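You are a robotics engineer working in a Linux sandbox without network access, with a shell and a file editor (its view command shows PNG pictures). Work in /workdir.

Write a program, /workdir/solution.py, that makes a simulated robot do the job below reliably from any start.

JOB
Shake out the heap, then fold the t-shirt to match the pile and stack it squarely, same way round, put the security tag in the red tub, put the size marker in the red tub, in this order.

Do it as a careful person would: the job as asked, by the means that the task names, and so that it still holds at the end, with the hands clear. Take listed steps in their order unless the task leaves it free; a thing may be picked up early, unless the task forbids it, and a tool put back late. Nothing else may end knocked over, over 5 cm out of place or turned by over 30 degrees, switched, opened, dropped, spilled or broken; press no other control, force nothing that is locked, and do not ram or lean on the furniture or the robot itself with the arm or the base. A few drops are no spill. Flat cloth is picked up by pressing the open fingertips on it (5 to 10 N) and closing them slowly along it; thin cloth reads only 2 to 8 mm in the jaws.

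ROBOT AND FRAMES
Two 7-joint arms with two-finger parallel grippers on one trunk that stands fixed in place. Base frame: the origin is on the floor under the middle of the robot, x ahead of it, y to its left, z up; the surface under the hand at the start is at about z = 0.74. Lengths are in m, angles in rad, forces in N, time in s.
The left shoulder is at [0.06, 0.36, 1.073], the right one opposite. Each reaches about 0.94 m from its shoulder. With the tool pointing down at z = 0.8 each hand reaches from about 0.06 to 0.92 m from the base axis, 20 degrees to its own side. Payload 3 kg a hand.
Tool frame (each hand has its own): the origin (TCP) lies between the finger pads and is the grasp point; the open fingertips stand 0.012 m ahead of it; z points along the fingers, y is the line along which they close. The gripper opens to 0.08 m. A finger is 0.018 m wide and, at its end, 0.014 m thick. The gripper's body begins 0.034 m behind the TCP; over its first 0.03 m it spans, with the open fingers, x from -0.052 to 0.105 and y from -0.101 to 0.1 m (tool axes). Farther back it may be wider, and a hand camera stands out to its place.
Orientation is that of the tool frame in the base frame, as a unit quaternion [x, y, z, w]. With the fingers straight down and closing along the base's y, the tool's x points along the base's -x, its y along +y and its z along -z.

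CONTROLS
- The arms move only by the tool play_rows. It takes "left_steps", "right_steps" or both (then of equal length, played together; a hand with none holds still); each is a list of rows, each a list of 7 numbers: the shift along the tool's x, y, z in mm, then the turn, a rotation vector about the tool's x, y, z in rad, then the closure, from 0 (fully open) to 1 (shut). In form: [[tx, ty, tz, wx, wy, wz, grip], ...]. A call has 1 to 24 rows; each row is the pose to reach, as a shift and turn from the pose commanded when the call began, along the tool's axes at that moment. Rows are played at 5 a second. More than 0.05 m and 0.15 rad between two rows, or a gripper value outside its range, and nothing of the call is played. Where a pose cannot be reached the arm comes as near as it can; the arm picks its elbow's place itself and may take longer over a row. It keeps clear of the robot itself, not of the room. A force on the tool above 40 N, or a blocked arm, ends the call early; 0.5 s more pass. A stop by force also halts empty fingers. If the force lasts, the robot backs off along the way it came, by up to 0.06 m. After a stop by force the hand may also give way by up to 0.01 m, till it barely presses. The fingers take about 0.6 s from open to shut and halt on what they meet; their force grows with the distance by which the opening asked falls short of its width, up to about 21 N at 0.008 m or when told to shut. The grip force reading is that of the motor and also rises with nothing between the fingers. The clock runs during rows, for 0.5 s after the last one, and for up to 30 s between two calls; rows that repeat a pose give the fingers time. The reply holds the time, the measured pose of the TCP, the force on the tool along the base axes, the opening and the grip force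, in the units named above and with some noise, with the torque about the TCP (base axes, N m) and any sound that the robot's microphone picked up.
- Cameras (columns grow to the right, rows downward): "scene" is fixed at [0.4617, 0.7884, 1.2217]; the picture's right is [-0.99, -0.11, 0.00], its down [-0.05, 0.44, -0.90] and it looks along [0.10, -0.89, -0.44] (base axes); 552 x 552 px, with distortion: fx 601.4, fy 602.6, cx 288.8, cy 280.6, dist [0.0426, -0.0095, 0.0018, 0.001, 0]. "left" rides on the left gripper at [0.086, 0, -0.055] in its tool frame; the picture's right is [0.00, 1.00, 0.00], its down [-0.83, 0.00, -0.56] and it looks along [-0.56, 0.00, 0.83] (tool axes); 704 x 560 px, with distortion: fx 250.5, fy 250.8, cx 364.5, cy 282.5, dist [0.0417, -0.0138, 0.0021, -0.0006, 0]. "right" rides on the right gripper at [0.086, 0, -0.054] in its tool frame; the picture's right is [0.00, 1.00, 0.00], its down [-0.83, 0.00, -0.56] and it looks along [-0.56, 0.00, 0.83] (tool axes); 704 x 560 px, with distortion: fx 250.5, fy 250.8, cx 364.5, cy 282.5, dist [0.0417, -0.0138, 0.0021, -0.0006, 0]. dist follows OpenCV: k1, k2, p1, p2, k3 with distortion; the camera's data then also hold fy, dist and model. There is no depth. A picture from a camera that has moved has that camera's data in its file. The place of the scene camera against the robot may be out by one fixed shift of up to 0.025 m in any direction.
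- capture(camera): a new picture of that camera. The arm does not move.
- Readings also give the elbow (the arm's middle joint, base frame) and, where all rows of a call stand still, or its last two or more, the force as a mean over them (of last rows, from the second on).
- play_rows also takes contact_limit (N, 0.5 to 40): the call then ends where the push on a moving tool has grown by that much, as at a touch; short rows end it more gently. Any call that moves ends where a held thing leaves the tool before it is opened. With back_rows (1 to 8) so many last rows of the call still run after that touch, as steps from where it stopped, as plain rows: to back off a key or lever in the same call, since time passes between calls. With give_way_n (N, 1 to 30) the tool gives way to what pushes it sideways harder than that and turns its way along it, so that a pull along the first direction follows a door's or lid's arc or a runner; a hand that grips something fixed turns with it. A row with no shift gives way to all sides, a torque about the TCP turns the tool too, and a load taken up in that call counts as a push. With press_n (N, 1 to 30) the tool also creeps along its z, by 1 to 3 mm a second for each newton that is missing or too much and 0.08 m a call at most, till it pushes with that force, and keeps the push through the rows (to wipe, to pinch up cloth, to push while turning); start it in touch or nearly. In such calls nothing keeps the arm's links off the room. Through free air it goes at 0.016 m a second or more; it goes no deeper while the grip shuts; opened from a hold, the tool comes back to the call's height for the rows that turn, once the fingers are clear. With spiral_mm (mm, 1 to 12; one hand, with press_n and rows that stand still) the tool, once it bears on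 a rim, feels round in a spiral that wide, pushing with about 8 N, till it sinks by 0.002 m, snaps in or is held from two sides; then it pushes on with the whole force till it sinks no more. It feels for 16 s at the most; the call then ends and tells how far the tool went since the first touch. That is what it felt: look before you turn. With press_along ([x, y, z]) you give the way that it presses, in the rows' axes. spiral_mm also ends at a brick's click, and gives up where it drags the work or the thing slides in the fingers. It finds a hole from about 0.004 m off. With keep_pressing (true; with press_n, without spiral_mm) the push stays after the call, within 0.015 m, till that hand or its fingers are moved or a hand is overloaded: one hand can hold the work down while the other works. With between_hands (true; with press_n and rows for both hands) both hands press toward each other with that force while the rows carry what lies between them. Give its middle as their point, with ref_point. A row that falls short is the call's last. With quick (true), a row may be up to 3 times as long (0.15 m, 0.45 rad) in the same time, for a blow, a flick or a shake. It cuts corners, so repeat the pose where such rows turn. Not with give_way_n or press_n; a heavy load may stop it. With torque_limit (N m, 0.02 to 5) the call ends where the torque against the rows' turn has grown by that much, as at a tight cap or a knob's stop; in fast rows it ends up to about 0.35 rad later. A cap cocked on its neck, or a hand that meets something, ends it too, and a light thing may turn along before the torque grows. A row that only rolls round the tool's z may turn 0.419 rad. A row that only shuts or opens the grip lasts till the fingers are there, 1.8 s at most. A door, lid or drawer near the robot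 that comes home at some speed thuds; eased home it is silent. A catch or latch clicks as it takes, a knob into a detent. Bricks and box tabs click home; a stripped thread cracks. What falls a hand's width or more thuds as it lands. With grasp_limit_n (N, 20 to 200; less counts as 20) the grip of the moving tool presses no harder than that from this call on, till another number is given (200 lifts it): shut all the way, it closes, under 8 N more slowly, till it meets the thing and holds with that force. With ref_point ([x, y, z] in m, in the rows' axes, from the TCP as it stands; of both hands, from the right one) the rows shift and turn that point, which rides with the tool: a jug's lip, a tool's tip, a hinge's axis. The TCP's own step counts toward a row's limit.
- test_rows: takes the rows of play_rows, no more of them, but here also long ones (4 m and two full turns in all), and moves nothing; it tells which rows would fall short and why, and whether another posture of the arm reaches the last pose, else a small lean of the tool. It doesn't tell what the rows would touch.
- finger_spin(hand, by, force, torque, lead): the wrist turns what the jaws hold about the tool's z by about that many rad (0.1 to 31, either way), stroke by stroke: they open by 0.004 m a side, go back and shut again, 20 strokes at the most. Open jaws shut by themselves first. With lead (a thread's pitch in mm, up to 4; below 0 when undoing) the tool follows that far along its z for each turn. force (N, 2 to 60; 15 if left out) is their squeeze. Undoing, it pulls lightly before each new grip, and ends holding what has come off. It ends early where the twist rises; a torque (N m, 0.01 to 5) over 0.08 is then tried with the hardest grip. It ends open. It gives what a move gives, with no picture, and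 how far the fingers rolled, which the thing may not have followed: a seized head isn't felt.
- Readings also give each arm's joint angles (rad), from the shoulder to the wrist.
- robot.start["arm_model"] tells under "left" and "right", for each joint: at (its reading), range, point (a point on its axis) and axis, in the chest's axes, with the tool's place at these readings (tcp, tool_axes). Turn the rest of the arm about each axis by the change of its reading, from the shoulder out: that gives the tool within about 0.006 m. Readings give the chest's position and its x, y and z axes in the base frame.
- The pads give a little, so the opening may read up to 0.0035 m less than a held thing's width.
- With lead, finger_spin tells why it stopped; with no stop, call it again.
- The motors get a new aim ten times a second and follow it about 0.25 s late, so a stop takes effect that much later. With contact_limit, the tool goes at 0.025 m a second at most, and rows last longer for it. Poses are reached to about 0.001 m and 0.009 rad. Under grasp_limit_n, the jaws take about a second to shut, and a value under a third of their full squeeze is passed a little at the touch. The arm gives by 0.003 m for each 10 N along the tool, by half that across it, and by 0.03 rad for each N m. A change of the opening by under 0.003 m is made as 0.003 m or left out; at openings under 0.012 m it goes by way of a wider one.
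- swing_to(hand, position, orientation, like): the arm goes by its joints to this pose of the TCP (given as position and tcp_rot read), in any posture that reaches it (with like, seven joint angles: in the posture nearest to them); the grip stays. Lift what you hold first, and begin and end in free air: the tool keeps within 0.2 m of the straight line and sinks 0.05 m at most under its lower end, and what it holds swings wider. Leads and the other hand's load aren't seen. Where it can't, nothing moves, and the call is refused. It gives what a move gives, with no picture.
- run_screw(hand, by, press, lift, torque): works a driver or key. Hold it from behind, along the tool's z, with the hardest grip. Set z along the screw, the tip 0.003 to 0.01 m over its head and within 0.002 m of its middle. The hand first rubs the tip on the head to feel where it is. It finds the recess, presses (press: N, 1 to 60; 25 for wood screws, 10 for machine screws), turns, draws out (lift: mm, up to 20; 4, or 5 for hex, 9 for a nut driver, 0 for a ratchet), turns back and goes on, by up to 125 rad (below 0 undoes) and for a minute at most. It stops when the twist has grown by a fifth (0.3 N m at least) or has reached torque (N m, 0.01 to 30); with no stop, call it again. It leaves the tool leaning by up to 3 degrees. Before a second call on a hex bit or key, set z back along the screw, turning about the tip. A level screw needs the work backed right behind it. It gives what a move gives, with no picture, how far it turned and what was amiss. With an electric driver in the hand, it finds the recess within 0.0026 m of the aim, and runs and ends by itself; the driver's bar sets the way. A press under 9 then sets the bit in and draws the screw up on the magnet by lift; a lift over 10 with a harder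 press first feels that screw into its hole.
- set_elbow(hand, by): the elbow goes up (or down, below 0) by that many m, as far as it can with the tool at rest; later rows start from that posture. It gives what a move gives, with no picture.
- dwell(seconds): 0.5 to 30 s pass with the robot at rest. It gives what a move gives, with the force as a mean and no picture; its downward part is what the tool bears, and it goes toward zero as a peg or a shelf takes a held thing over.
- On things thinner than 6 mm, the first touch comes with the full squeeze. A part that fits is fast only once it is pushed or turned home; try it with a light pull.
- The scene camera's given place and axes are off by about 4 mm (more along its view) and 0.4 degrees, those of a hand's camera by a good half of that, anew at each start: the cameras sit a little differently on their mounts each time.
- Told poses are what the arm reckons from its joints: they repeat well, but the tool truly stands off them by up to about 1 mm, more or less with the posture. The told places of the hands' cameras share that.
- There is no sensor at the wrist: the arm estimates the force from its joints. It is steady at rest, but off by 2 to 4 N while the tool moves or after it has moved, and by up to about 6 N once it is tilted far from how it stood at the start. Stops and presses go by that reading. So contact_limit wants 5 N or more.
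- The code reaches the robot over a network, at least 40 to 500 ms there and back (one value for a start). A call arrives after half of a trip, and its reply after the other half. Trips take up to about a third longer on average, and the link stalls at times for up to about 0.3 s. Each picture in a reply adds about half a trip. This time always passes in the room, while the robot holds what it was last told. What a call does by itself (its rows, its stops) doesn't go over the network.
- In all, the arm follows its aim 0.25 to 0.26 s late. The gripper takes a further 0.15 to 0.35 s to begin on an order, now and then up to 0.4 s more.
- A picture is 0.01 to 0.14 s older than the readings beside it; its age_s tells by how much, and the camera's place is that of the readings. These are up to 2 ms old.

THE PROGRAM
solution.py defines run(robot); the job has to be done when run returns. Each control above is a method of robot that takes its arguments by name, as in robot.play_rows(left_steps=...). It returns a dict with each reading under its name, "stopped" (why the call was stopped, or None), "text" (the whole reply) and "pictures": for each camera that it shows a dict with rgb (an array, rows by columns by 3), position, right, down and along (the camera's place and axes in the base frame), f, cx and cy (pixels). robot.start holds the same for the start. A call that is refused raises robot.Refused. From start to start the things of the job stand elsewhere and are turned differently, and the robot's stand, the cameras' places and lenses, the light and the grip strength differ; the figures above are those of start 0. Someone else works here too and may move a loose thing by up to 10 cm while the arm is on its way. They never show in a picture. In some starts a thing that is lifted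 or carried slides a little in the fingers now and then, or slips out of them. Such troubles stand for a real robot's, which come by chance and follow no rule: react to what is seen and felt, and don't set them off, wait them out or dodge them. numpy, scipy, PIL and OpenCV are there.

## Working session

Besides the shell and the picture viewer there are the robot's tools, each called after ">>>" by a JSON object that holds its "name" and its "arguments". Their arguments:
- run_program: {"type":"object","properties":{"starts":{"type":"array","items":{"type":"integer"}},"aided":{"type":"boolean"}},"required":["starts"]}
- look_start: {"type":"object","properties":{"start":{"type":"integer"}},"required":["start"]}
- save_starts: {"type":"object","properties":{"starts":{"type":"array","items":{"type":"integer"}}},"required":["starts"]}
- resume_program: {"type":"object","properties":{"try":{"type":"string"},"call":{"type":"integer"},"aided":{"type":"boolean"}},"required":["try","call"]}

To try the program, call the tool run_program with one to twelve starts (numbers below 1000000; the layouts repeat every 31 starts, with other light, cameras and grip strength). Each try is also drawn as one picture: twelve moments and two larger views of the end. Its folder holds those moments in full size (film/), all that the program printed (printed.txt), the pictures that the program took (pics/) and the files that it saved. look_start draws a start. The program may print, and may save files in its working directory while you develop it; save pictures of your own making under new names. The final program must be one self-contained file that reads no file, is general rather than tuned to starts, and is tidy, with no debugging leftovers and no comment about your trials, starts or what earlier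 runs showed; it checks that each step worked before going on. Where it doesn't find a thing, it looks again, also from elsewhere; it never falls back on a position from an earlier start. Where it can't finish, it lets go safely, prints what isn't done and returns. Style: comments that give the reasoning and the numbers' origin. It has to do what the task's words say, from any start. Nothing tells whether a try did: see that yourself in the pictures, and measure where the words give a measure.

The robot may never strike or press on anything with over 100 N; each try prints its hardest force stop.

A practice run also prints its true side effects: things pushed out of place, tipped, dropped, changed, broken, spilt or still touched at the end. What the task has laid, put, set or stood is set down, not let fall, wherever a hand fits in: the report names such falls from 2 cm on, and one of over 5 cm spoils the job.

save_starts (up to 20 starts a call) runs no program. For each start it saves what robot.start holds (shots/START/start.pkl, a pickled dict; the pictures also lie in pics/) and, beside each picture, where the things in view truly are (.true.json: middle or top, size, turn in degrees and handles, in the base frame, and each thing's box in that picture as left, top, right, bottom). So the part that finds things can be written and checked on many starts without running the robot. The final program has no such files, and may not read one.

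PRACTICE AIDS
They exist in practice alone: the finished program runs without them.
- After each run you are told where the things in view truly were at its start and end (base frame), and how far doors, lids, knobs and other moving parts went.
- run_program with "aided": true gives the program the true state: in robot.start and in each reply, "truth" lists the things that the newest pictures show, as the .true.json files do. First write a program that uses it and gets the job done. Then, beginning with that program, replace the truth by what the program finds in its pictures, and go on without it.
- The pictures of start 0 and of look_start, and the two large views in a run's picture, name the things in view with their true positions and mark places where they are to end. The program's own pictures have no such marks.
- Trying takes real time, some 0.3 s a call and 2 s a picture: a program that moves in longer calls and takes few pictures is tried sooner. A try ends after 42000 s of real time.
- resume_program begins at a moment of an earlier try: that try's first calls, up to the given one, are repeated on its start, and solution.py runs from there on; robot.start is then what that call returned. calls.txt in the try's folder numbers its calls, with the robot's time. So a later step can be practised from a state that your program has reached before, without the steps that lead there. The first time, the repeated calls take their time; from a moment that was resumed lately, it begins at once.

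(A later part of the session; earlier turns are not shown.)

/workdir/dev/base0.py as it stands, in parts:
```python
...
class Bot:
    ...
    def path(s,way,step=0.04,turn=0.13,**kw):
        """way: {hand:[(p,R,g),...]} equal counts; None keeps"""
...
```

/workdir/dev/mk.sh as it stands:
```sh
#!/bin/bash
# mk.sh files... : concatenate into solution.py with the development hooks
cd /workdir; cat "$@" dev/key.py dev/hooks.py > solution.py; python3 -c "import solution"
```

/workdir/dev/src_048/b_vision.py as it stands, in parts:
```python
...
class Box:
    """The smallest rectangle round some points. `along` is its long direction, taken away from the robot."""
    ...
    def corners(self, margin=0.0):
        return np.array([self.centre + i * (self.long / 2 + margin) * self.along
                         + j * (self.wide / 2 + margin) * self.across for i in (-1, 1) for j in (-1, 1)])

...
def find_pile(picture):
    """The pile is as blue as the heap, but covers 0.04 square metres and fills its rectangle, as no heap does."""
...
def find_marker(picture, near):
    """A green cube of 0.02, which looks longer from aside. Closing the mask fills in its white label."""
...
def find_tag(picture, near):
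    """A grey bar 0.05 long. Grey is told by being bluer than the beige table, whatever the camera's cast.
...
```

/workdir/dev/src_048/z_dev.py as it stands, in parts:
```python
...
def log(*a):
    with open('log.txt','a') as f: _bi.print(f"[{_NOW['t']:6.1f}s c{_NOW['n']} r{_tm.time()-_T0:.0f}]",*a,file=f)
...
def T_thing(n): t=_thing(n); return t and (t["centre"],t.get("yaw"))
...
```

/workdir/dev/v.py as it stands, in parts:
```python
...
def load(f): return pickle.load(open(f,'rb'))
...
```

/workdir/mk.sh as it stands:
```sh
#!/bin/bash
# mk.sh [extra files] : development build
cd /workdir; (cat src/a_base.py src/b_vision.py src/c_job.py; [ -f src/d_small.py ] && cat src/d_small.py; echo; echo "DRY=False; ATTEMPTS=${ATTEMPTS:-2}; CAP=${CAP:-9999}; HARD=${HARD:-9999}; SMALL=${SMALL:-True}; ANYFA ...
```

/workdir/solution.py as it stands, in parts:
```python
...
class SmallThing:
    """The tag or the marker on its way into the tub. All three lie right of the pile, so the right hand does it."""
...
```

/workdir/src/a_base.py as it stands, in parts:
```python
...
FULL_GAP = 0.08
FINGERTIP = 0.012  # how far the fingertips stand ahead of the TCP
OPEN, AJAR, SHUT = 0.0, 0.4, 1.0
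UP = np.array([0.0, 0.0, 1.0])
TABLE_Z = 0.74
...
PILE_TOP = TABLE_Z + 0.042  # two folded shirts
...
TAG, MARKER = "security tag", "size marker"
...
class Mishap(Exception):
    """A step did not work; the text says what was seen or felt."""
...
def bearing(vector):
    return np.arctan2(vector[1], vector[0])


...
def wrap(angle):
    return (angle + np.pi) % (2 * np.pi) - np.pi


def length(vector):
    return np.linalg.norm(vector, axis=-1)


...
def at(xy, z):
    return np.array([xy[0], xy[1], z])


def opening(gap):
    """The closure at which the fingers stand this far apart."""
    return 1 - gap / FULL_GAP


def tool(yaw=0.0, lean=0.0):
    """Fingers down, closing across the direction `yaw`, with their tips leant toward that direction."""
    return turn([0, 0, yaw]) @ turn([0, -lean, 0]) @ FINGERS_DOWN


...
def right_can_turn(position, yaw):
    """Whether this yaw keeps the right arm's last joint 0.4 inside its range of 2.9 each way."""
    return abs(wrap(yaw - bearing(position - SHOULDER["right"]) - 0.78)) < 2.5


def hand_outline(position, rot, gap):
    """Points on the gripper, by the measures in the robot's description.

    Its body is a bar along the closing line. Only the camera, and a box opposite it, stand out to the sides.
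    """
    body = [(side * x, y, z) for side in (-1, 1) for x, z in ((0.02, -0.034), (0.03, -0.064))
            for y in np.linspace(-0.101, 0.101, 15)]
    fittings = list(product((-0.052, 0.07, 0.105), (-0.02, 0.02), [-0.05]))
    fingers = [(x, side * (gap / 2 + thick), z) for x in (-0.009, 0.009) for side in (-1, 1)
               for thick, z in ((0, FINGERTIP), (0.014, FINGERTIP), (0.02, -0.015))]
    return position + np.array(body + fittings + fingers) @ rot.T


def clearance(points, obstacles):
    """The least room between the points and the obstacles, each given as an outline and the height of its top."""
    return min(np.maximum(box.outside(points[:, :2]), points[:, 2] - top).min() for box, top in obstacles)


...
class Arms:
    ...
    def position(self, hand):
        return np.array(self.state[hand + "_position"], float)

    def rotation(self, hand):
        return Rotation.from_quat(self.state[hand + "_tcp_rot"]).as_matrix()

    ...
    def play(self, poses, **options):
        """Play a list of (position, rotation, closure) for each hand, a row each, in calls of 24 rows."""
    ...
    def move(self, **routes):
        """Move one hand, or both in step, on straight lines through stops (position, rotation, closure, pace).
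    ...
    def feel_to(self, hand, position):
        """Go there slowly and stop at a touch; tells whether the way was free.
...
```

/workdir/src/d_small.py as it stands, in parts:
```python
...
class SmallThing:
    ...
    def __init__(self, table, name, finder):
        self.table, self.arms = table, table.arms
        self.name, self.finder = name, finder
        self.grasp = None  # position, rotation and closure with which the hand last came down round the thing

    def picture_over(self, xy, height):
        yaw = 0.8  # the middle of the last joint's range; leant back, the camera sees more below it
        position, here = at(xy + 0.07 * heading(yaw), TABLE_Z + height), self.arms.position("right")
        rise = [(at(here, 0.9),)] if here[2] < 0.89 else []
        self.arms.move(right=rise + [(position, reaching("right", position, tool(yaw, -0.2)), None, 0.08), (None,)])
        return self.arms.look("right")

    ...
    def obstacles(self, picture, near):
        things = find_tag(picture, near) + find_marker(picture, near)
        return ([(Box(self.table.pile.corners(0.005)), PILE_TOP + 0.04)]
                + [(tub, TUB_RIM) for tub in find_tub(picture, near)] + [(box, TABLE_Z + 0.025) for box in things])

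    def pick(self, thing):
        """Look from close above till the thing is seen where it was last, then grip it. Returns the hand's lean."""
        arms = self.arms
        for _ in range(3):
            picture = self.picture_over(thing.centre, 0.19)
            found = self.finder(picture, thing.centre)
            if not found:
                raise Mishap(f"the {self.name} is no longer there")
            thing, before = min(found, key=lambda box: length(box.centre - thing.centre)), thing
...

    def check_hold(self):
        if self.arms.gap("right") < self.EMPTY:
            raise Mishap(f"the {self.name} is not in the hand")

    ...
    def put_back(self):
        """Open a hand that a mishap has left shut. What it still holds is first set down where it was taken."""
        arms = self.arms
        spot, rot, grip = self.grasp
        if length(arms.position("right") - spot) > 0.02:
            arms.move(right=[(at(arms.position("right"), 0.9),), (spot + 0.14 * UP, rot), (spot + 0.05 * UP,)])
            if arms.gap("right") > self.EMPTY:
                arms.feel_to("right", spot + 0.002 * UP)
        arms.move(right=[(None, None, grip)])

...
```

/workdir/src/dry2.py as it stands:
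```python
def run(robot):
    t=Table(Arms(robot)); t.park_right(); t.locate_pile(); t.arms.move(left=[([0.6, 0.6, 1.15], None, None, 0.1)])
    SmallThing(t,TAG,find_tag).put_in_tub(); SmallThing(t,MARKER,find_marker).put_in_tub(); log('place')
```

```bash
cd /workdir; python3 - <<'E'
s=open('src/d_small.py').read()
a=s.index('    def pick(self, thing)'); b=s.index('    def check_hold')
s=s[:a]+'''    def choose_grasp(self, thing, others):
        """The place, yaw, lean and gap for a grip that clears the other things."""
        # The tag's round knob would wedge out of the jaws. It draws the centroid its way, so grip the other way.
        on_bar = np.clip(2.5 * (thing.centre - thing.centroid) @ thing.along, -0.008, 0.008) * (self.name == TAG)
        choices = []
        # Leaning lifts one side of the gripper over the stack or the tub; a small slant is undone by the jaws.
        for quarter, slant, lean in product(range(4), (0, -0.25, 0.25), (0, 0.2, -0.2, 0.35, -0.35)):
            yaw = bearing(thing.along) + quarter * np.pi / 2 + slant
            width, shift = (thing.long, 0) if quarter % 2 else (thing.wide, on_bar)
            gap = min(width + 0.022, FULL_GAP)
            spot = at(thing.centre + shift * thing.along, TABLE_Z + FINGERTIP + 0.004 + 0.005 * abs(lean))
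            if right_can_turn(spot, yaw):
                # Room round the hand counts first, then a narrow, upright and straight grip that hasn't failed yet.
                room = min(clearance(hand_outline(spot, tool(yaw, lean), gap), others), 0.01)
                failures = sum(np.allclose(rot, tool(yaw, lean), atol=0.12) for _, rot, _ in self.grasps)
                score = room - width * (0.15 + 0.5 * abs(slant)) - 0.012 * abs(lean) - 0.01 * failures
                choices.append((score, spot, yaw, lean, gap))
        return max(choices, key=lambda choice: choice[0])[1:]

    def pick(self, thing):
        """Look from close above till the thing is seen where it was last, then grip it. Returns the hand's lean."""
        arms = self.arms
        for _ in range(3):
            picture = self.picture_over(thing.centre, 0.19)
            found = self.finder(picture, thing.centre)
            if not found:
                raise Mishap(f"the {self.name} is no longer there")
            thing, before = min(found, key=lambda box: length(box.centre - thing.centre)), thing
            if length(thing.centre - before.centre) < 0.025:
                break
        others = [(box, top) for box, top in self.obstacles(picture, thing.centre)
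                  if length(box.centre - thing.centre) > 0.015]
        spot, yaw, lean, gap = self.choose_grasp(thing, others)
        log("pick", self.name, thing.centre.round(3), T_thing(self.name), "yaw", round(yaw, 2), "slant", round(wrap(4 * (yaw - bearing(thing.along))) / 4, 2), lean, round(gap, 3))  #dev
        self.grasps.append((spot, tool(yaw, lean), opening(gap)))
        arms.move(right=[(spot + 0.12 * UP, tool(yaw, lean), opening(gap), 0.08), (spot + 0.05 * UP,)])
        if not arms.feel_to("right", spot) and arms.position("right")[2] > spot[2] + 0.004:
            raise Mishap(f"the hand met something above the {self.name}")
        arms.play({"right": [(arms.position("right"), arms.rotation("right"), SHUT)]}, grasp_limit_n=20)
        log("gap", arms.gap("right"))  #dev
        self.check_hold()
        return lean

'''+s[b:]
s=s.replace("self.grasp = None  # position, rotation and closure with which the hand last came down round the thing","self.grasps = []  # position, rotation and closure for each time that the hand came down round the thing")
s=s.replace("spot, rot, grip = self.grasp\n","spot, rot, grip = self.grasps[-1]\n")
open('src/d_small.py','w').write(s)
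E
./mk.sh src/dry2.py
```

```text
(no output)
```

>>> {"name": "run_program", "arguments": {"starts": [0,4,10,13,14,15,22,26,9,29,16,30], "aided": true}}

```text
start 0: the program ran to its end; ended at 106 s after 66 calls; force stops 0; side effects: none; picture: runs/050_start0/film.png
truly, at the start (base frame, m): blue t-shirt middle [0.651, 0.368, 0.77], its own corners (two of the hem, then the upper outer ends) [[0.722, 0.376, 0.742], [0.666, 0.369, 0.741], [0.615, 0.469, 0.741], [0.711, 0.292, 0.741]], the middle of its top edge [0.564, 0.394, 0.744], 20% lying open; security tag middle [0.487, -0.124, 0.749], turned 162.0 degrees; red tub top [0.598, -0.119, 0.743], turned -91.0 degrees; size marker middle [0.468, -0.172, 0.75], turned -82.0 degrees; lint sheet pack middle [0.615, -0.499, 0.807], turned -86.0 degrees; rim block pack middle [0.545, -0.499, 0.802], turned -85.0 degrees; display hook middle [0.735, -0.44, 0.807], turned -90.0 degrees; lint sheet pack middle [0.545, -0.582, 0.807], turned -85.0 degrees; display hook middle [0.735, -0.5, 0.807], turned -90.0 degrees; rim block pack middle [0.615, -0.582, 0.802], turned -94.0 degrees; display hook middle [0.735, -0.56, 0.807], turned -90.0 degrees; red tub middle [0.598, -0.119, 0.762], turned -91.0 degrees; folded blue t-shirt middle [0.577, 0.088, 0.771], turned -82.0 degrees; folded blue t-shirt middle [0.589, 0.098, 0.75], turned -84.0 degrees
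truly, at the end (base frame, m): blue t-shirt middle [0.651, 0.368, 0.77], its own corners (two of the hem, then the upper outer ends) [[0.722, 0.376, 0.742], [0.666, 0.369, 0.741], [0.615, 0.469, 0.741], [0.711, 0.292, 0.741]], the middle of its top edge [0.564, 0.394, 0.744], 20% lying open; security tag middle [0.573, -0.127, 0.753], turned -89.0 degrees; red tub top [0.598, -0.119, 0.743], turned -91.0 degrees; size marker middle [0.611, -0.119, 0.754], turned -91.0 degrees; red tub middle [0.598, -0.119, 0.762], turned -91.0 degrees; folded blue t-shirt middle [0.577, 0.088, 0.771], turned -82.0 degrees; folded blue t-shirt middle [0.589, 0.098, 0.75], turned -84.0 degrees; clothes basket middle [0.871, -0.067, 0.765], turned -89.0 degrees; display hook middle [0.735, -0.44, 0.807], turned -90.0 degrees

start 4: the program ran to its end; ended at 75 s after 44 calls; force stops 0; side effects: none; picture: runs/050_start4/film.png
truly, at the start (base frame, m): blue t-shirt middle [0.668, 0.493, 0.77], its own corners (two of the hem, then the upper outer ends) [[0.598, 0.485, 0.742], [0.653, 0.491, 0.741], [0.705, 0.391, 0.741], [0.609, 0.568, 0.741]], the middle of its top edge [0.755, 0.466, 0.744], 20% lying open; security tag middle [0.517, -0.007, 0.751], turned -64.0 degrees; red tub top [0.577, -0.137, 0.743], turned -158.0 degrees; size marker middle [0.467, 0.004, 0.75], turned -133.0 degrees; folded blue t-shirt middle [0.567, 0.143, 0.771], turned -88.0 degrees; folded blue t-shirt middle [0.577, 0.148, 0.75], turned -90.0 degrees; red tub middle [0.577, -0.137, 0.762], turned -158.0 degrees; rim block pack middle [0.545, -0.399, 0.802], turned -85.0 degrees; lint sheet pack middle [0.615, -0.399, 0.807], turned -86.0 degrees; lint sheet pack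 middle [0.545, -0.482, 0.807], turned -85.0 degrees; display hook middle [0.735, -0.34, 0.807], turned -90.0 degrees; rim block pack middle [0.615, -0.482, 0.802], turned -94.0 degrees; clothes basket middle [0.865, 0.026, 0.765], turned -90.0 degrees; display hook middle [0.735, -0.4, 0.807], turned -90.0 degrees
truly, at the end (base frame, m): blue t-shirt middle [0.668, 0.493, 0.77], its own corners (two of the hem, then the upper outer ends) [[0.598, 0.485, 0.742], [0.653, 0.491, 0.741], [0.705, 0.391, 0.741], [0.609, 0.568, 0.741]], the middle of its top edge [0.755, 0.466, 0.744], 20% lying open; security tag middle [0.567, -0.124, 0.755], turned -157.0 degrees; red tub top [0.577, -0.137, 0.743], turned -158.0 degrees; size marker middle [0.581, -0.151, 0.754], turned 108.0 degrees; red tub middle [0.577, -0.137, 0.762], turned -158.0 degrees; folded blue t-shirt middle [0.567, 0.143, 0.771], turned -88.0 degrees; folded blue t-shirt middle [0.577, 0.148, 0.75], turned -90.0 degrees; display hook middle [0.735, -0.34, 0.807], turned -90.0 degrees; clothes basket middle [0.865, 0.026, 0.765], turned -90.0 degrees; lint sheet pack middle [0.615, -0.399, 0.807], turned -86.0 degrees; rim block pack middle [0.545, -0.399, 0.802], turned -85.0 degrees; display hook middle [0.735, -0.4, 0.807], turned -90.0 degrees; display hook middle [0.735, -0.46, 0.807], turned -90.0 degrees

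start 10: the program ran to its end; ended at 54 s after 44 calls; force stops 0; side effects: none; picture: runs/050_start10/film.png
truly, at the start (base frame, m): blue t-shirt middle [0.651, 0.368, 0.77], its own corners (two of the hem, then the upper outer ends) [[0.722, 0.376, 0.742], [0.666, 0.369, 0.741], [0.615, 0.469, 0.741], [0.711, 0.292, 0.741]], the middle of its top edge [0.564, 0.394, 0.744], 20% lying open; security tag middle [0.521, -0.098, 0.749], turned -72.0 degrees; red tub top [0.642, -0.144, 0.743], turned -90.0 degrees; size marker middle [0.463, -0.094, 0.75], turned -151.0 degrees; folded blue t-shirt middle [0.557, 0.06, 0.771], turned -89.0 degrees; folded blue t-shirt middle [0.567, 0.064, 0.75], turned -92.0 degrees; red tub middle [0.642, -0.144, 0.762], turned -90.0 degrees; rim block pack middle [0.545, -0.499, 0.802], turned -85.0 degrees; lint sheet pack middle [0.615, -0.499, 0.807], turned -86.0 degrees
truly, at the end (base frame, m): blue t-shirt middle [0.651, 0.368, 0.77], its own corners (two of the hem, then the upper outer ends) [[0.722, 0.376, 0.742], [0.666, 0.369, 0.741], [0.615, 0.469, 0.741], [0.711, 0.292, 0.741]], the middle of its top edge [0.564, 0.394, 0.744], 20% lying open; security tag middle [0.618, -0.15, 0.753], turned -91.0 degrees; red tub top [0.642, -0.144, 0.743], turned -90.0 degrees; size marker middle [0.652, -0.149, 0.754], turned 178.0 degrees; red tub middle [0.642, -0.144, 0.762], turned -90.0 degrees; folded blue t-shirt middle [0.557, 0.06, 0.771], turned -89.0 degrees; clothes basket middle [0.869, -0.024, 0.765], turned -85.0 degrees; folded blue t-shirt middle [0.567, 0.064, 0.75], turned -92.0 degrees; display hook middle [0.735, -0.44, 0.807], turned -90.0 degrees

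start 13: the program ran to its end; ended at 51 s after 44 calls; force stops 0; side effects: none; picture: runs/050_start13/film.png
truly, at the start (base frame, m): blue t-shirt middle [0.669, 0.293, 0.77], its own corners (two of the hem, then the upper outer ends) [[0.598, 0.285, 0.742], [0.653, 0.291, 0.741], [0.705, 0.191, 0.741], [0.609, 0.368, 0.741]], the middle of its top edge [0.755, 0.266, 0.744], 20% lying open; security tag middle [0.596, -0.206, 0.749], turned -172.0 degrees; red tub top [0.626, -0.321, 0.743], turned 93.0 degrees; size marker middle [0.482, -0.253, 0.75], turned -22.0 degrees; folded blue t-shirt middle [0.583, -0.065, 0.771], turned -84.0 degrees; folded blue t-shirt middle [0.594, -0.057, 0.75], turned -87.0 degrees; rim block pack middle [0.545, -0.599, 0.802], turned -85.0 degrees; red tub middle [0.626, -0.321, 0.762], turned 93.0 degrees; lint sheet pack middle [0.615, -0.599, 0.807], turned -86.0 degrees; lint sheet pack middle [0.545, -0.682, 0.807], turned -85.0 degrees; rim block pack middle [0.615, -0.682, 0.802], turned -94.0 degrees; display hook middle [0.735, -0.54, 0.807], turned -90.0 degrees
truly, at the end (base frame, m): blue t-shirt middle [0.669, 0.293, 0.77], its own corners (two of the hem, then the upper outer ends) [[0.598, 0.285, 0.742], [0.653, 0.291, 0.741], [0.705, 0.191, 0.741], [0.609, 0.368, 0.741]], the middle of its top edge [0.755, 0.266, 0.744], 20% lying open; security tag middle [0.624, -0.32, 0.753], turned -167.0 degrees; red tub top [0.626, -0.321, 0.743], turned 93.0 degrees; size marker middle [0.587, -0.331, 0.754], turned -86.0 degrees; red tub middle [0.626, -0.321, 0.762], turned 93.0 degrees; folded blue t-shirt middle [0.583, -0.065, 0.771], turned -84.0 degrees; folded blue t-shirt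 middle [0.594, -0.057, 0.75], turned -87.0 degrees; display hook middle [0.735, -0.54, 0.807], turned -90.0 degrees; clothes basket middle [0.866, -0.087, 0.765], turned -91.0 degrees; display hook middle [0.735, -0.6, 0.807], turned -90.0 degrees; lint sheet pack middle [0.615, -0.599, 0.807], turned -86.0 degrees; rim block pack middle [0.545, -0.599, 0.802], turned -85.0 degrees; display hook middle [0.735, -0.66, 0.807], turned -90.0 degrees

start 14: the program ran to its end; ended at 65 s after 44 calls; force stops 0; side effects: none; picture: runs/050_start14/film.png
truly, at the start (base frame, m): blue t-shirt middle [0.669, 0.293, 0.77], its own corners (two of the hem, then the upper outer ends) [[0.598, 0.285, 0.742], [0.653, 0.291, 0.741], [0.705, 0.191, 0.741], [0.609, 0.368, 0.741]], the middle of its top edge [0.755, 0.266, 0.744], 20% lying open; security tag middle [0.482, -0.199, 0.749], turned 93.0 degrees; red tub top [0.655, -0.247, 0.743], turned -81.0 degrees; size marker middle [0.552, -0.274, 0.75], turned 7.0 degrees; rim block pack middle [0.545, -0.599, 0.802], turned -85.0 degrees; lint sheet pack middle [0.615, -0.599, 0.807], turned -86.0 degrees; folded blue t-shirt middle [0.582, -0.05, 0.771], turned -85.0 degrees; folded blue t-shirt middle [0.594, -0.042, 0.75], turned -87.0 degrees; red tub middle [0.655, -0.247, 0.762], turned -81.0 degrees; display hook middle [0.735, -0.54, 0.807], turned -90.0 degrees; lint sheet pack middle [0.545, -0.682, 0.807], turned -85.0 degrees; rim block pack middle [0.615, -0.682, 0.802], turned -94.0 degrees; display hook middle [0.735, -0.6, 0.807], turned -90.0 degrees; display hook middle [0.735, -0.66, 0.807], turned -90.0 degrees; clothes basket middle [0.885, -0.124, 0.765], turned -83.0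 degrees
truly, at the end (base frame, m): blue t-shirt middle [0.669, 0.293, 0.77], its own corners (two of the hem, then the upper outer ends) [[0.598, 0.285, 0.742], [0.653, 0.291, 0.741], [0.705, 0.191, 0.741], [0.609, 0.368, 0.741]], the middle of its top edge [0.755, 0.266, 0.744], 20% lying open; security tag middle [0.64, -0.24, 0.753], turned 100.0 degrees; red tub top [0.655, -0.247, 0.743], turned -81.0 degrees; size marker middle [0.676, -0.254, 0.754], turned 10.0 degrees; red tub middle [0.655, -0.247, 0.762], turned -81.0 degrees; folded blue t-shirt middle [0.582, -0.05, 0.771], turned -85.0 degrees; folded blue t-shirt middle [0.594, -0.042, 0.75], turned -87.0 degrees; clothes basket middle [0.885, -0.124, 0.765], turned -83.0 degrees; display hook middle [0.735, -0.54, 0.807], turned -90.0 degrees; display hook middle [0.735, -0.6, 0.807], turned -90.0 degrees

start 15: the program ran to its end; ended at 69 s after 44 calls; force stops 0; side effects: none; picture: runs/050_start15/film.png
truly, at the start (base frame, m): blue t-shirt middle [0.651, 0.468, 0.77], its own corners (two of the hem, then the upper outer ends) [[0.722, 0.476, 0.742], [0.666, 0.469, 0.741], [0.615, 0.569, 0.741], [0.711, 0.392, 0.741]], the middle of its top edge [0.564, 0.494, 0.744], 20% lying open; security tag middle [0.467, -0.043, 0.749], turned -159.0 degrees; red tub top [0.595, -0.041, 0.743], turned -89.0 degrees; size marker middle [0.456, -0.1, 0.75], turned -1.0 degrees; lint sheet pack middle [0.615, -0.399, 0.807], turned -86.0 degrees; display hook middle [0.735, -0.34, 0.807], turned -90.0 degrees; rim block pack middle [0.545, -0.399, 0.802], turned -85.0 degrees; folded blue t-shirt middle [0.57, 0.149, 0.771], turned -85.0 degrees; display hook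 middle [0.735, -0.4, 0.807], turned -90.0 degrees; folded blue t-shirt middle [0.582, 0.157, 0.75], turned -87.0 degrees; red tub middle [0.595, -0.041, 0.762], turned -89.0 degrees; rim block pack middle [0.615, -0.482, 0.802], turned -94.0 degrees; lint sheet pack middle [0.545, -0.482, 0.807], turned -85.0 degrees; display hook middle [0.735, -0.46, 0.807], turned -90.0 degrees
truly, at the end (base frame, m): blue t-shirt middle [0.651, 0.468, 0.77], its own corners (two of the hem, then the upper outer ends) [[0.722, 0.476, 0.742], [0.666, 0.469, 0.741], [0.615, 0.569, 0.741], [0.711, 0.392, 0.741]], the middle of its top edge [0.564, 0.494, 0.744], 20% lying open; security tag middle [0.573, -0.053, 0.753], turned -100.0 degrees; red tub top [0.595, -0.041, 0.743], turned -89.0 degrees; size marker middle [0.634, -0.051, 0.754], turned 179.0 degrees; red tub middle [0.595, -0.041, 0.762], turned -89.0 degrees; folded blue t-shirt middle [0.57, 0.149, 0.771], turned -85.0 degrees; folded blue t-shirt middle [0.582, 0.157, 0.75], turned -87.0 degrees; clothes basket middle [0.873, 0.069, 0.765], turned -87.0 degrees; display hook middle [0.735, -0.34, 0.807], turned -90.0 degrees

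start 22: the program ran to its end; ended at 63 s after 44 calls; force stops 0; side effects: none; picture: runs/050_start22/film.png
truly, at the start (base frame, m): blue t-shirt middle [0.651, 0.468, 0.77], its own corners (two of the hem, then the upper outer ends) [[0.722, 0.476, 0.742], [0.666, 0.469, 0.741], [0.615, 0.569, 0.741], [0.711, 0.392, 0.741]], the middle of its top edge [0.564, 0.494, 0.744], 20% lying open; security tag middle [0.481, -0.073, 0.749], turned -60.0 degrees; red tub top [0.623, -0.135, 0.743], turned 142.0 degrees; size marker middle [0.589, 0.002, 0.75], turned -143.0 degrees; folded blue t-shirt middle [0.58, 0.161, 0.771], turned -87.0 degrees; folded blue t-shirt middle [0.591, 0.166, 0.75], turned -90.0 degrees; lint sheet pack middle [0.615, -0.399, 0.807], turned -86.0 degrees; rim block pack middle [0.545, -0.399, 0.802], turned -85.0 degrees; red tub middle [0.623, -0.135, 0.762], turned 142.0 degrees; display hook middle [0.735, -0.34, 0.807], turned -90.0 degrees; display hook middle [0.735, -0.4, 0.807], turned -90.0 degrees; lint sheet pack middle [0.545, -0.482, 0.807], turned -85.0 degrees; rim block pack middle [0.615, -0.482, 0.802], turned -94.0 degrees; display hook middle [0.735, -0.46, 0.807], turned -90.0 degrees; clothes basket middle [0.873, 0.091, 0.765], turned -95.0 degrees
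truly, at the end (base frame, m): blue t-shirt middle [0.651, 0.468, 0.77], its own corners (two of the hem, then the upper outer ends) [[0.722, 0.476, 0.742], [0.666, 0.469, 0.741], [0.615, 0.569, 0.741], [0.711, 0.392, 0.741]], the middle of its top edge [0.564, 0.494, 0.744], 20% lying open; security tag middle [0.613, -0.164, 0.753], turned -37.0 degrees; red tub top [0.623, -0.135, 0.743], turned 142.0 degrees; size marker middle [0.631, -0.139, 0.754], turned 135.0 degrees; red tub middle [0.623, -0.135, 0.762], turned 142.0 degrees; display hook middle [0.735, -0.34, 0.807], turned -90.0 degrees; folded blue t-shirt middle [0.58, 0.161, 0.771], turned -87.0 degrees; folded blue t-shirt middle [0.591, 0.166, 0.75], turned -90.0 degrees; clothes basket middle [0.873, 0.091, 0.765], turned -95.0 degrees; display hook middle [0.735, -0.4, 0.807], turned -90.0 degrees; lint sheet pack middle [0.615, -0.399, 0.807], turned -86.0 degrees; rim block pack middle [0.545, -0.399, 0.802], turned -85.0 degrees; display hook middle [0.735, -0.46, 0.807], turned -90.0 degrees

start 26: the program ran to its end; ended at 57 s after 44 calls; force stops 0; side effects: none; picture: runs/050_start26/film.png
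truly, at the start (base frame, m): blue t-shirt middle [0.668, 0.393, 0.77], its own corners (two of the hem, then the upper outer ends) [[0.598, 0.385, 0.742], [0.653, 0.391, 0.741], [0.705, 0.291, 0.741], [0.609, 0.468, 0.741]], the middle of its top edge [0.755, 0.366, 0.744], 20% lying open; security tag middle [0.52, -0.115, 0.749], turned 163.0 degrees; red tub top [0.647, -0.145, 0.743], turned -93.0 degrees; size marker middle [0.513, -0.182, 0.75], turned -146.0 degrees; folded blue t-shirt middle [0.58, 0.041, 0.771], turned -89.0 degrees; folded blue t-shirt middle [0.59, 0.045, 0.75], turned -91.0 degrees; rim block pack middle [0.545, -0.499, 0.802], turned -85.0 degrees; lint sheet pack middle [0.615, -0.499, 0.807], turned -86.0 degrees; red tub middle [0.647, -0.145, 0.762], turned -93.0 degrees; lint sheet pack middle [0.545, -0.582, 0.807], turned -85.0 degrees; display hook middle [0.735, -0.44, 0.807], turned -90.0 degrees; clothes basket middle [0.876, 0.006, 0.765], turned -97.0 degrees; rim block pack middle [0.615, -0.582, 0.802], turned -94.0 degrees; display hook middle [0.735, -0.5, 0.807], turned -90.0 degrees
truly, at the end (base frame, m): blue t-shirt middle [0.668, 0.393, 0.77], its own corners (two of the hem, then the upper outer ends) [[0.598, 0.385, 0.742], [0.653, 0.391, 0.741], [0.705, 0.291, 0.741], [0.609, 0.468, 0.741]], the middle of its top edge [0.755, 0.366, 0.744], 20% lying open; security tag middle [0.649, -0.146, 0.753], turned 177.0 degrees; red tub top [0.647, -0.145, 0.743], turned -93.0 degrees; size marker middle [0.636, -0.123, 0.754], turned -94.0 degrees; red tub middle [0.647, -0.145, 0.762], turned -93.0 degrees; folded blue t-shirt middle [0.58, 0.041, 0.771], turned -89.0 degrees; folded blue t-shirt middle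 [0.59, 0.045, 0.75], turned -91.0 degrees; clothes basket middle [0.876, 0.006, 0.765], turned -97.0 degrees; display hook middle [0.735, -0.44, 0.807], turned -90.0 degrees

start 9: the program ran to its end; ended at 61 s after 44 calls; force stops 0; side effects: none; picture: runs/050_start9/film.png
truly, at the start (base frame, m): blue t-shirt middle [0.669, 0.493, 0.77], its own corners (two of the hem, then the upper outer ends) [[0.598, 0.485, 0.742], [0.653, 0.491, 0.741], [0.705, 0.391, 0.741], [0.609, 0.568, 0.741]], the middle of its top edge [0.756, 0.466, 0.744], 20% lying open; security tag middle [0.509, -0.034, 0.749], turned 153.0 degrees; red tub top [0.636, -0.013, 0.743], turned -88.0 degrees; size marker middle [0.552, -0.113, 0.75], turned -162.0 degrees; lint sheet pack middle [0.615, -0.399, 0.807], turned -86.0 degrees; folded blue t-shirt middle [0.578, 0.186, 0.771], turned -84.0 degrees; rim block pack middle [0.545, -0.399, 0.802], turned -85.0 degrees; display hook middle [0.735, -0.34, 0.807], turned -90.0 degrees; display hook middle [0.735, -0.4, 0.807], turned -90.0 degrees; folded blue t-shirt middle [0.59, 0.195, 0.75], turned -87.0 degrees; rim block pack middle [0.615, -0.482, 0.802], turned -94.0 degrees; lint sheet pack middle [0.545, -0.482, 0.807], turned -86.0 degrees; display hook middle [0.735, -0.46, 0.807], turned -90.0 degrees; red tub middle [0.636, -0.013, 0.762], turned -88.0 degrees; clothes basket middle [0.877, 0.115, 0.765], turned -91.0 degrees
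truly, at the end (base frame, m): blue t-shirt middle [0.669, 0.493, 0.77], its own corners (two of the hem, then the upper outer ends) [[0.598, 0.485, 0.742], [0.653, 0.491, 0.741], [0.705, 0.391, 0.741], [0.609, 0.568, 0.741]], the middle of its top edge [0.756, 0.466, 0.744], 20% lying open; security tag middle [0.612, -0.025, 0.753], turned -85.0 degrees; red tub top [0.636, -0.013, 0.743], turned -88.0 degrees; size marker middle [0.655, -0.023, 0.754], turned -179.0 degrees; red tub middle [0.636, -0.013, 0.762], turned -88.0 degrees; folded blue t-shirt middle [0.578, 0.186, 0.771], turned -84.0 degrees; folded blue t-shirt middle [0.59, 0.195, 0.75], turned -87.0 degrees; clothes basket middle [0.877, 0.115, 0.765], turned -91.0 degrees; display hook middle [0.735, -0.34, 0.807], turned -90.0 degrees

start 29: the program ran to its end; ended at 53 s after 44 calls; force stops 0; side effects: none; picture: runs/050_start29/film.png
truly, at the start (base frame, m): blue t-shirt middle [0.651, 0.468, 0.77], its own corners (two of the hem, then the upper outer ends) [[0.722, 0.476, 0.742], [0.666, 0.469, 0.741], [0.615, 0.569, 0.741], [0.711, 0.392, 0.741]], the middle of its top edge [0.564, 0.494, 0.744], 20% lying open; security tag middle [0.457, -0.036, 0.749], turned -50.0 degrees; red tub top [0.593, -0.034, 0.743], turned -87.0 degrees; size marker middle [0.454, -0.112, 0.75], turned 63.0 degrees; display hook middle [0.735, -0.34, 0.807], turned -90.0 degrees; lint sheet pack middle [0.615, -0.399, 0.807], turned -86.0 degrees; folded blue t-shirt middle [0.577, 0.168, 0.771], turned -87.0 degrees; rim block pack middle [0.545, -0.399, 0.802], turned -85.0 degrees; display hook middle [0.735, -0.4, 0.807], turned -90.0 degrees; folded blue t-shirt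 middle [0.588, 0.173, 0.75], turned -90.0 degrees; red tub middle [0.593, -0.034, 0.762], turned -87.0 degrees; rim block pack middle [0.615, -0.482, 0.802], turned -94.0 degrees; lint sheet pack middle [0.545, -0.482, 0.807], turned -85.0 degrees; display hook middle [0.735, -0.46, 0.807], turned -90.0 degrees
truly, at the end (base frame, m): blue t-shirt middle [0.651, 0.468, 0.77], its own corners (two of the hem, then the upper outer ends) [[0.722, 0.476, 0.742], [0.666, 0.469, 0.741], [0.615, 0.569, 0.741], [0.711, 0.392, 0.741]], the middle of its top edge [0.564, 0.494, 0.744], 20% lying open; security tag middle [0.593, -0.038, 0.753], turned 24.0 degrees; red tub top [0.593, -0.034, 0.743], turned -87.0 degrees; size marker middle [0.634, -0.041, 0.754], turned 3.0 degrees; red tub middle [0.593, -0.034, 0.762], turned -87.0 degrees; folded blue t-shirt middle [0.577, 0.168, 0.771], turned -87.0 degrees; folded blue t-shirt middle [0.588, 0.173, 0.75], turned -90.0 degrees; clothes basket middle [0.877, 0.057, 0.765], turned -82.0 degrees; display hook middle [0.735, -0.34, 0.807], turned -90.0 degrees

start 16: the program ran to its end; ended at 59 s after 44 calls; force stops 0; side effects: none; picture: runs/050_start16/film.png
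truly, at the start (base frame, m): blue t-shirt middle [0.651, 0.468, 0.77], its own corners (two of the hem, then the upper outer ends) [[0.722, 0.476, 0.742], [0.666, 0.469, 0.741], [0.615, 0.569, 0.741], [0.711, 0.392, 0.741]], the middle of its top edge [0.564, 0.494, 0.744], 20% lying open; security tag middle [0.464, -0.008, 0.749], turned 67.0 degrees; red tub top [0.634, -0.034, 0.743], turned -94.0 degrees; size marker middle [0.484, -0.105, 0.75], turned 106.0 degrees; rim block pack middle [0.545, -0.399, 0.802], turned -85.0 degrees; lint sheet pack middle [0.615, -0.399, 0.807], turned -86.0 degrees; red tub middle [0.634, -0.034, 0.762], turned -94.0 degrees; folded blue t-shirt middle [0.571, 0.157, 0.771], turned -93.0 degrees; display hook middle [0.735, -0.34, 0.807], turned -90.0 degrees; folded blue t-shirt middle [0.581, 0.157, 0.75], turned -96.0 degrees; lint sheet pack middle [0.545, -0.482, 0.807], turned -85.0 degrees; display hook middle [0.735, -0.4, 0.807], turned -90.0 degrees; rim block pack middle [0.615, -0.482, 0.802], turned -94.0 degrees; display hook middle [0.735, -0.46, 0.807], turned -90.0 degrees
truly, at the end (base frame, m): blue t-shirt middle [0.651, 0.468, 0.77], its own corners (two of the hem, then the upper outer ends) [[0.722, 0.476, 0.742], [0.666, 0.469, 0.741], [0.615, 0.569, 0.741], [0.711, 0.392, 0.741]], the middle of its top edge [0.564, 0.494, 0.744], 20% lying open; security tag middle [0.615, -0.022, 0.753], turned 85.0 degrees; red tub top [0.634, -0.034, 0.743], turned -94.0 degrees; size marker middle [0.634, -0.053, 0.754], turned 175.0 degrees; red tub middle [0.634, -0.034, 0.762], turned -94.0 degrees; folded blue t-shirt middle [0.571, 0.157, 0.771], turned -93.0 degrees; folded blue t-shirt middle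 [0.581, 0.157, 0.75], turned -96.0 degrees; clothes basket middle [0.877, 0.058, 0.765], turned -82.0 degrees; display hook middle [0.735, -0.34, 0.807], turned -90.0 degrees

start 30: the program ran to its end; ended at 56 s after 42 calls; force stops 0; side effects: none; picture: runs/050_start30/film.png
truly, at the start (base frame, m): blue t-shirt middle [0.669, 0.393, 0.77], its own corners (two of the hem, then the upper outer ends) [[0.598, 0.385, 0.742], [0.653, 0.391, 0.741], [0.705, 0.291, 0.741], [0.609, 0.468, 0.741]], the middle of its top edge [0.756, 0.366, 0.744], 20% lying open; security tag middle [0.465, -0.202, 0.749], turned -20.0 degrees; red tub top [0.672, -0.149, 0.743], turned -95.0 degrees; size marker middle [0.5, -0.15, 0.75], turned 107.0 degrees; folded blue t-shirt middle [0.563, 0.09, 0.771], turned -88.0 degrees; folded blue t-shirt middle [0.573, 0.094, 0.75], turned -91.0 degrees; rim block pack middle [0.545, -0.499, 0.802], turned -85.0 degrees; lint sheet pack middle [0.615, -0.499, 0.807], turned -86.0 degrees; lint sheet pack middle [0.545, -0.582, 0.807], turned -86.0 degrees; red tub middle [0.672, -0.149, 0.762], turned -95.0 degrees; display hook middle [0.735, -0.44, 0.807], turned -90.0 degrees; rim block pack middle [0.615, -0.582, 0.802], turned -94.0 degrees; display hook middle [0.735, -0.5, 0.807], turned -90.0 degrees; display hook middle [0.735, -0.56, 0.807], turned -90.0 degrees
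truly, at the end (base frame, m): blue t-shirt middle [0.669, 0.393, 0.77], its own corners (two of the hem, then the upper outer ends) [[0.598, 0.385, 0.742], [0.653, 0.391, 0.741], [0.705, 0.291, 0.741], [0.609, 0.468, 0.741]], the middle of its top edge [0.756, 0.366, 0.744], 20% lying open; security tag middle [0.661, -0.146, 0.753], turned 83.0 degrees; red tub top [0.672, -0.149, 0.743], turned -95.0 degrees; size marker middle [0.699, -0.153, 0.754], turned 86.0 degrees; red tub middle [0.672, -0.149, 0.762], turned -95.0 degrees; clothes basket middle [0.889, -0.058, 0.765], turned -89.0 degrees; folded blue t-shirt middle [0.563, 0.09, 0.771], turned -88.0 degrees; folded blue t-shirt middle [0.573, 0.094, 0.75], turned -91.0 degrees; display hook middle [0.735, -0.44, 0.807], turned -90.0 degrees; display hook middle [0.735, -0.5, 0.807], turned -90.0 degrees
```

```bash
cd /workdir; grep -v picture runs/050_start0/log.txt | cut -c1-200; grep "contact_limit" runs/050_start0/moves.txt | cut -c1-110; grep -h " pick \|gap" runs/050_*/log.txt | cut -c18-140 | paste - - | sed 's/security //;s/size //' | cut -c1-140
```

```text
[   3.3s c3 r4] pile [0.572 0.087] 0.153 0.215 0.177 ([0.577, 0.088], np.float64(0.14))
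[  12.9s c10 r13] pick security tag [ 0.486 -0.126] ([0.487, -0.124, 0.749], 162.0) yaw -0.32 slant 0.0 0 0.044
[  18.8s c12 r17] STOP stopped in row 8 (right hand): the force on the tool changed by as much as was asked; the commanded pose now l
[  18.8s c12 r17] MISHAP the hand met something above the security tag
[  25.4s c18 r31] pick security tag [ 0.486 -0.126] ([0.487, -0.124, 0.749], 162.0) yaw 2.82 slant 0.0 0 0.044
[  32.0s c20 r35] STOP stopped in row 7 (right hand): the force on the tool changed by as much as was asked; the commanded pose now l
[  32.0s c20 r35] MISHAP the hand met something above the security tag
[  39.4s c26 r43] pick security tag [ 0.487 -0.126] ([0.487, -0.124, 0.749], 162.0) yaw -0.6 slant -0.25 0 0.044
[  45.4s c28 r47] STOP stopped in row 7 (right hand): the force on the tool changed by as much as was asked; the commanded pose now l
[  45.4s c28 r47] MISHAP the hand met something above the security tag
[  52.5s c34 r55] pick security tag [ 0.486 -0.126] ([0.487, -0.124, 0.749], 162.0) yaw -0.07 slant 0.25 0 0.044
[  59.6s c37 r60] gap 0.0116
[  62.3s c39 r65] place [ 0.578 -0.121  0.763] tub [ 0.598 -0.121] 0.128 0.108 ([0.598, -0.119, 0.762], -91.0) 1.57
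[  81.5s c53 r83] pick size marker [ 0.468 -0.172] ([0.468, -0.172, 0.75], -82.0) yaw 0.14 slant 0.0 0 0.042
[  89.1s c56 r88] gap 0.0194
[  91.6s c58 r91] place [ 0.611 -0.121  0.763] tub [ 0.598 -0.121] 0.128 0.108 ([0.598, -0.119, 0.762], -91.0) -0.0
[ 105.0s c66 r103] place
12 18.8 {'contact_limit': 10} | r n8 [0.493, -0.1282, 0.7726] gap 0.0439 F [0.0, 0.4, 2.0] q [0.487, 0.449, 0.
20 32.0 {'contact_limit': 10} | r n8 [0.4934, -0.1287, 0.7725] gap 0.0439 F [0.1, -0.5, 1.9] q [0.244, 0.461, 
28 45.4 {'contact_limit': 10} | r n8 [0.4934, -0.1286, 0.7722] gap 0.0439 F [-0.9, 1.0, 0.4] q [0.461, 0.45, 0
36 58.1 {'contact_limit': 10} | r n8 [0.4927, -0.1277, 0.756] gap 0.0439 F [0.3, -0.5, 0.7] q [0.443, 0.496, 0
41 68.5 {'contact_limit': 10} | r n8 [0.5772, -0.1212, 0.7623] gap 0.0116 F [-0.6, 0.3, -0.1] q [0.218, 0.621,
55 86.9 {'contact_limit': 10} | r n8 [0.4687, -0.1717, 0.7562] gap 0.0425 F [-1.2, 0.3, 0.6] q [0.37, 0.436, 0
60 97.6 {'contact_limit': 10} | r n8 [0.6107, -0.1205, 0.7626] gap 0.0194 F [0.4, -0.6, 0.3] q [0.37, 0.667, 0
 pick tag [ 0.486 -0.126] ([0.487, -0.124, 0.749], 162.0) yaw -0.32 slant 0.0 0 0.044	 pick security tag [ 0.486 -0.126] ([0.487, -0.124, 0.
 pick tag [ 0.487 -0.126] ([0.487, -0.124, 0.749], 162.0) yaw -0.6 slant -0.25 0 0.044	 pick security tag [ 0.486 -0.126] ([0.487, -0.124, 0
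 gap 0.0116	 pick marker [ 0.468 -0.172] ([0.468, -0.172, 0.75], -82.0) yaw 0.14 slant 0.0 0 0.042
 gap 0.0194	 pick tag [ 0.528 -0.097] ([0.521, -0.098, 0.749], -72.0) yaw 1.57 slant 0.0 0 0.043
 gap 0.0118	 pick marker [ 0.465 -0.093] ([0.463, -0.094, 0.75], -151.0) yaw 0.77 slant 0.25 0.35 0.043
 gap 0.0198	 pick tag [ 0.597 -0.21 ] ([0.596, -0.206, 0.749], -172.0) yaw 1.57 slant 0.0 0.2 0.07
 gap 0.0504	 pick marker [ 0.482 -0.254] ([0.482, -0.253, 0.75], -22.0) yaw 1.17 slant 0.0 0 0.042
 gap 0.0196	 pick tag [ 0.483 -0.202] ([0.482, -0.199, 0.749], 93.0) yaw 1.57 slant 0.0 0 0.041
 gap 0.0115	 pick marker [ 0.554 -0.276] ([0.552, -0.274, 0.75], 7.0) yaw 0.12 slant 0.0 0 0.042
 gap 0.0196	 pick tag [ 0.472 -0.05 ] ([0.467, -0.043, 0.749], -159.0) yaw 0.31 slant 0.25 0.35 0.042
 gap 0.0116	 pick marker [ 0.459 -0.102] ([0.456, -0.1, 0.75], -1.0) yaw 3.14 slant 0.0 0 0.042
 gap 0.0196	 pick tag [ 0.46  -0.008] ([0.464, -0.008, 0.749], 67.0) yaw 1.15 slant 0.0 0 0.044
 gap 0.0115	 pick marker [ 0.48  -0.104] ([0.484, -0.105, 0.75], 106.0) yaw 0.24 slant 0.0 0 0.043
 gap 0.0196	 pick tag [ 0.485 -0.076] ([0.481, -0.073, 0.749], -60.0) yaw 1.79 slant 0.0 -0.2 0.044
 gap 0.016	 pick marker [ 0.589 -0.002] ([0.589, 0.002, 0.75], -143.0) yaw 1.96 slant -0.25 0.2 0.043
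 gap 0.0195	 pick tag [ 0.522 -0.116] ([0.52, -0.115, 0.749], 163.0) yaw 1.25 slant 0.0 0 0.071
 gap 0.0496	 pick marker [ 0.515 -0.183] ([0.513, -0.182, 0.75], -146.0) yaw 0.59 slant 0.0 0 0.042
 gap 0.0194	 pick tag [ 0.46  -0.035] ([0.457, -0.036, 0.749], -50.0) yaw 0.38 slant 0.0 0 0.069
 gap 0.0502	 pick marker [ 0.453 -0.114] ([0.454, -0.112, 0.75], 63.0) yaw 1.11 slant 0.0 0 0.041
 gap 0.0195	 pick tag [ 0.467 -0.206] ([0.465, -0.202, 0.749], -20.0) yaw -0.38 slant 0.0 0 0.044
 gap 0.0116	 pick marker [ 0.502 -0.154] ([0.5, -0.15, 0.75], 107.0) yaw 0.29 slant 0.0 0 0.042
 gap 0.0195	 pick tag [ 0.518 -0.006] ([0.517, -0.007, 0.751], -64.0) yaw 2.03 slant 0.0 0.35 0.039
 gap 0.0173	 pick marker [0.469 0.005] ([0.467, 0.004, 0.75], -133.0) yaw 0.79 slant 0.0 0.2 0.042
 gap 0.0197	 pick tag [ 0.509 -0.037] ([0.509, -0.034, 0.749], 153.0) yaw -0.46 slant 0.0 0.2 0.044
 gap 0.0116	 pick marker [ 0.552 -0.115] ([0.552, -0.113, 0.75], -162.0) yaw 0.32 slant 0.0 0.2 0.043
 gap 0.0197	
```

```bash
cd /workdir; cat > dev/room2.py <<'E'
import sys,pickle,glob,numpy as np
sys.path.insert(0,'.')
from solution import *
d=sys.argv[1]; P=lambda k:pickle.load(open(glob.glob(f'{d}/p{k:02d}_*.pkl')[0],'rb'))
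class T: arms=None; pile=find_pile(P(2))
s=SmallThing(T,TAG,find_tag); p=P(int(sys.argv[2])); c=np.array([t for t in p['truth'] if t['name']==TAG][0]['centre'][:2])
thing=find_tag(p,c)[0]; others=[(b,t) for b,t in s.obstacles(p,thing.centre) if length(b.centre-thing.centre)>0.015]
print([(b.centre.round(3),round(b.long,3),round(b.wide,3),t) for b,t in others],thing.long,thing.wide)
on_bar=np.clip(2.5*(thing.centre-thing.centroid)@thing.along,-.008,.008); R=[]
for q,sl,lean in product(range(4),(0,-.25,.25),(0,.2,-.2,.35,-.35)):
    yaw=bearing(thing.along)+q*np.pi/2+sl; w,sh=(thing.long,0) if q%2 else(thing.wide,on_bar); gap=min(w+.022,.08)
    spot=at(thing.centre+sh*thing.along,0.756+.005*abs(lean))
    if right_can_turn(spot,yaw):
        H=hand_outline(spot,tool(yaw,lean),gap); R.append((round(1000*(min(clearance(H,others),.01)-w*(.15+.5*abs(sl))-.012*abs(lean)),1).item(),q,sl,lean,[int(1000*clearance(H,[o])) for o in others]))
for r in sorted(R)[::-1][:10]: print(r)
E
python3 dev/room2.py runs/050_start0 5; sed -n '/^def find_tub/,$p' src/b_vision.py
```

```text
[(array([0.574, 0.076]), 0.222, 0.19, 0.8220000000000001), (array([ 0.597, -0.12 ]), 0.126, 0.108, 0.785), (array([ 0.468, -0.173]), 0.022, 0.02, 0.765)] 0.04901532456278801 0.022135939449071884
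(-3.2, 2, -0.25, 0, [4, 5, 2])
(-3.2, 0, -0.25, 0, [4, 5, 2])
(-4.4, 2, 0, 0, [-1, 5, 2])
(-4.4, 0, 0, 0, [-1, 5, 2])
(-4.4, 0, 0, -0.2, [3, 1, 3])
(-5.6, 2, 0, 0.2, [3, 0, 3])
(-6.4, 2, 0.25, 0, [0, 16, 3])
(-6.4, 0, 0.25, 0, [0, 16, 3])
(-7.4, 0, 0.25, -0.2, [1, 10, 1])
(-7.5, 0, -0.25, -0.2, [12, 1, 0])
def find_tub(picture, near):
    """A red rim of about 0.13 by 0.11."""
    view = TopView(picture, near, (0.25, 0.25), TUB_RIM)
    r, g, b = view.channels()
    return boxes(view, r > 1.5 * np.maximum(g, b) + 10, (0.11, 0.17), (0.09, 0.15))


def find_marker(picture, near):
    """A green cube of 0.02, which looks longer from aside. Closing the mask fills in its white label."""
    view = TopView(picture, near, (0.25, 0.25), TABLE_Z + 0.012, 0.001)
    r, g, b = view.channels()
    green = (g > 1.3 * r + 5) & (g > 1.2 * b + 5)
    return boxes(view, cv2.morphologyEx(green.astype(np.uint8), cv2.MORPH_CLOSE, np.ones((19, 19), np.uint8)),
                 (0.014, 0.042), (0.012, 0.034))


def find_tag(picture, near):
    """A grey bar 0.05 long. Grey is told by being bluer than the beige table, whatever the camera's cast.

    The tag is as bright as the table; the robot's own grey parts are less than half as bright.
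    """
    view = TopView(picture, near, (0.25, 0.25), TABLE_Z + 0.01, 0.001)
    r, g, b = view.channels()
    coolness = (b - r) / (b + r + 20)
    mostly_table = (view.xy[..., 0] > NOMINAL_EDGE) & (r > 30) & (r < 1.5 * g)
    beige = np.percentile(coolness[mostly_table], 25)
    # In the tub the tag takes on a red tinge, but stands out all the more from what is round it.
    on_red = cv2.morphologyEx(np.minimum(coolness, beige), cv2.MORPH_TOPHAT, np.ones((31, 31), np.uint8)) > 0.1
    grey = (coolness > beige + 0.085) | on_red & (r < 1.3 * g)
    grey &= (g < 1.15 * np.maximum(r, b)) & (g > 0.55 * np.median(g[mostly_table]))
    return boxes(view, cv2.morphologyEx(grey.astype(np.uint8), cv2.MORPH_OPEN, np.ones((7, 7), np.uint8)),
                 (0.041, 0.064), (0.014, 0.031))
```

```bash
cd /workdir; python3 - <<'E'
s=open('src/d_small.py').read()
s=s.replace("for quarter, slant, lean in product(range(4), (0, -0.25, 0.25), (0, 0.2, -0.2, 0.35, -0.35)):",
"""leans, slants, spares = (0, 0.2, -0.2, 0.35, -0.35), (0, -0.25, 0.25), (0.022, 0.014)
        for quarter, lean, slant, spare in product(range(4), leans, slants, spares):""")
s=s.replace("gap = min(width + 0.022, FULL_GAP)","gap = min(width + spare, FULL_GAP)")
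s=s.replace("score = room - width * (0.15 + 0.5 * abs(slant)) - 0.012 * abs(lean) - 0.01 * failures","score = room + 0.25 * spare - width * (0.15 + 0.5 * abs(slant)) - 0.012 * abs(lean) - 0.01 * failures")
s=s.replace("""        things = find_tag(picture, near) + find_marker(picture, near)
        return ([(Box(self.table.pile.corners(0.005)), PILE_TOP + 0.04)]""","""        \"\"\"What the hand must clear. The stack is 0.04 higher than the pile was, but less at its rounded edges.\"\"\"
        things = find_tag(picture, near) + find_marker(picture, near)
        return ([(Box(self.table.pile.corners(0.003)), PILE_TOP + 0.036)]""")
open('src/d_small.py','w').write(s)
s=open('src/a_base.py').read()
s=s.replace("for x in (-0.009, 0.009) for side in (-1, 1)","for x in (-0.01, 0, 0.01) for side in (-1, 1)")
open('src/a_base.py','w').write(s)
E
./mk.sh src/dry2.py
```

```text
(no output)
```

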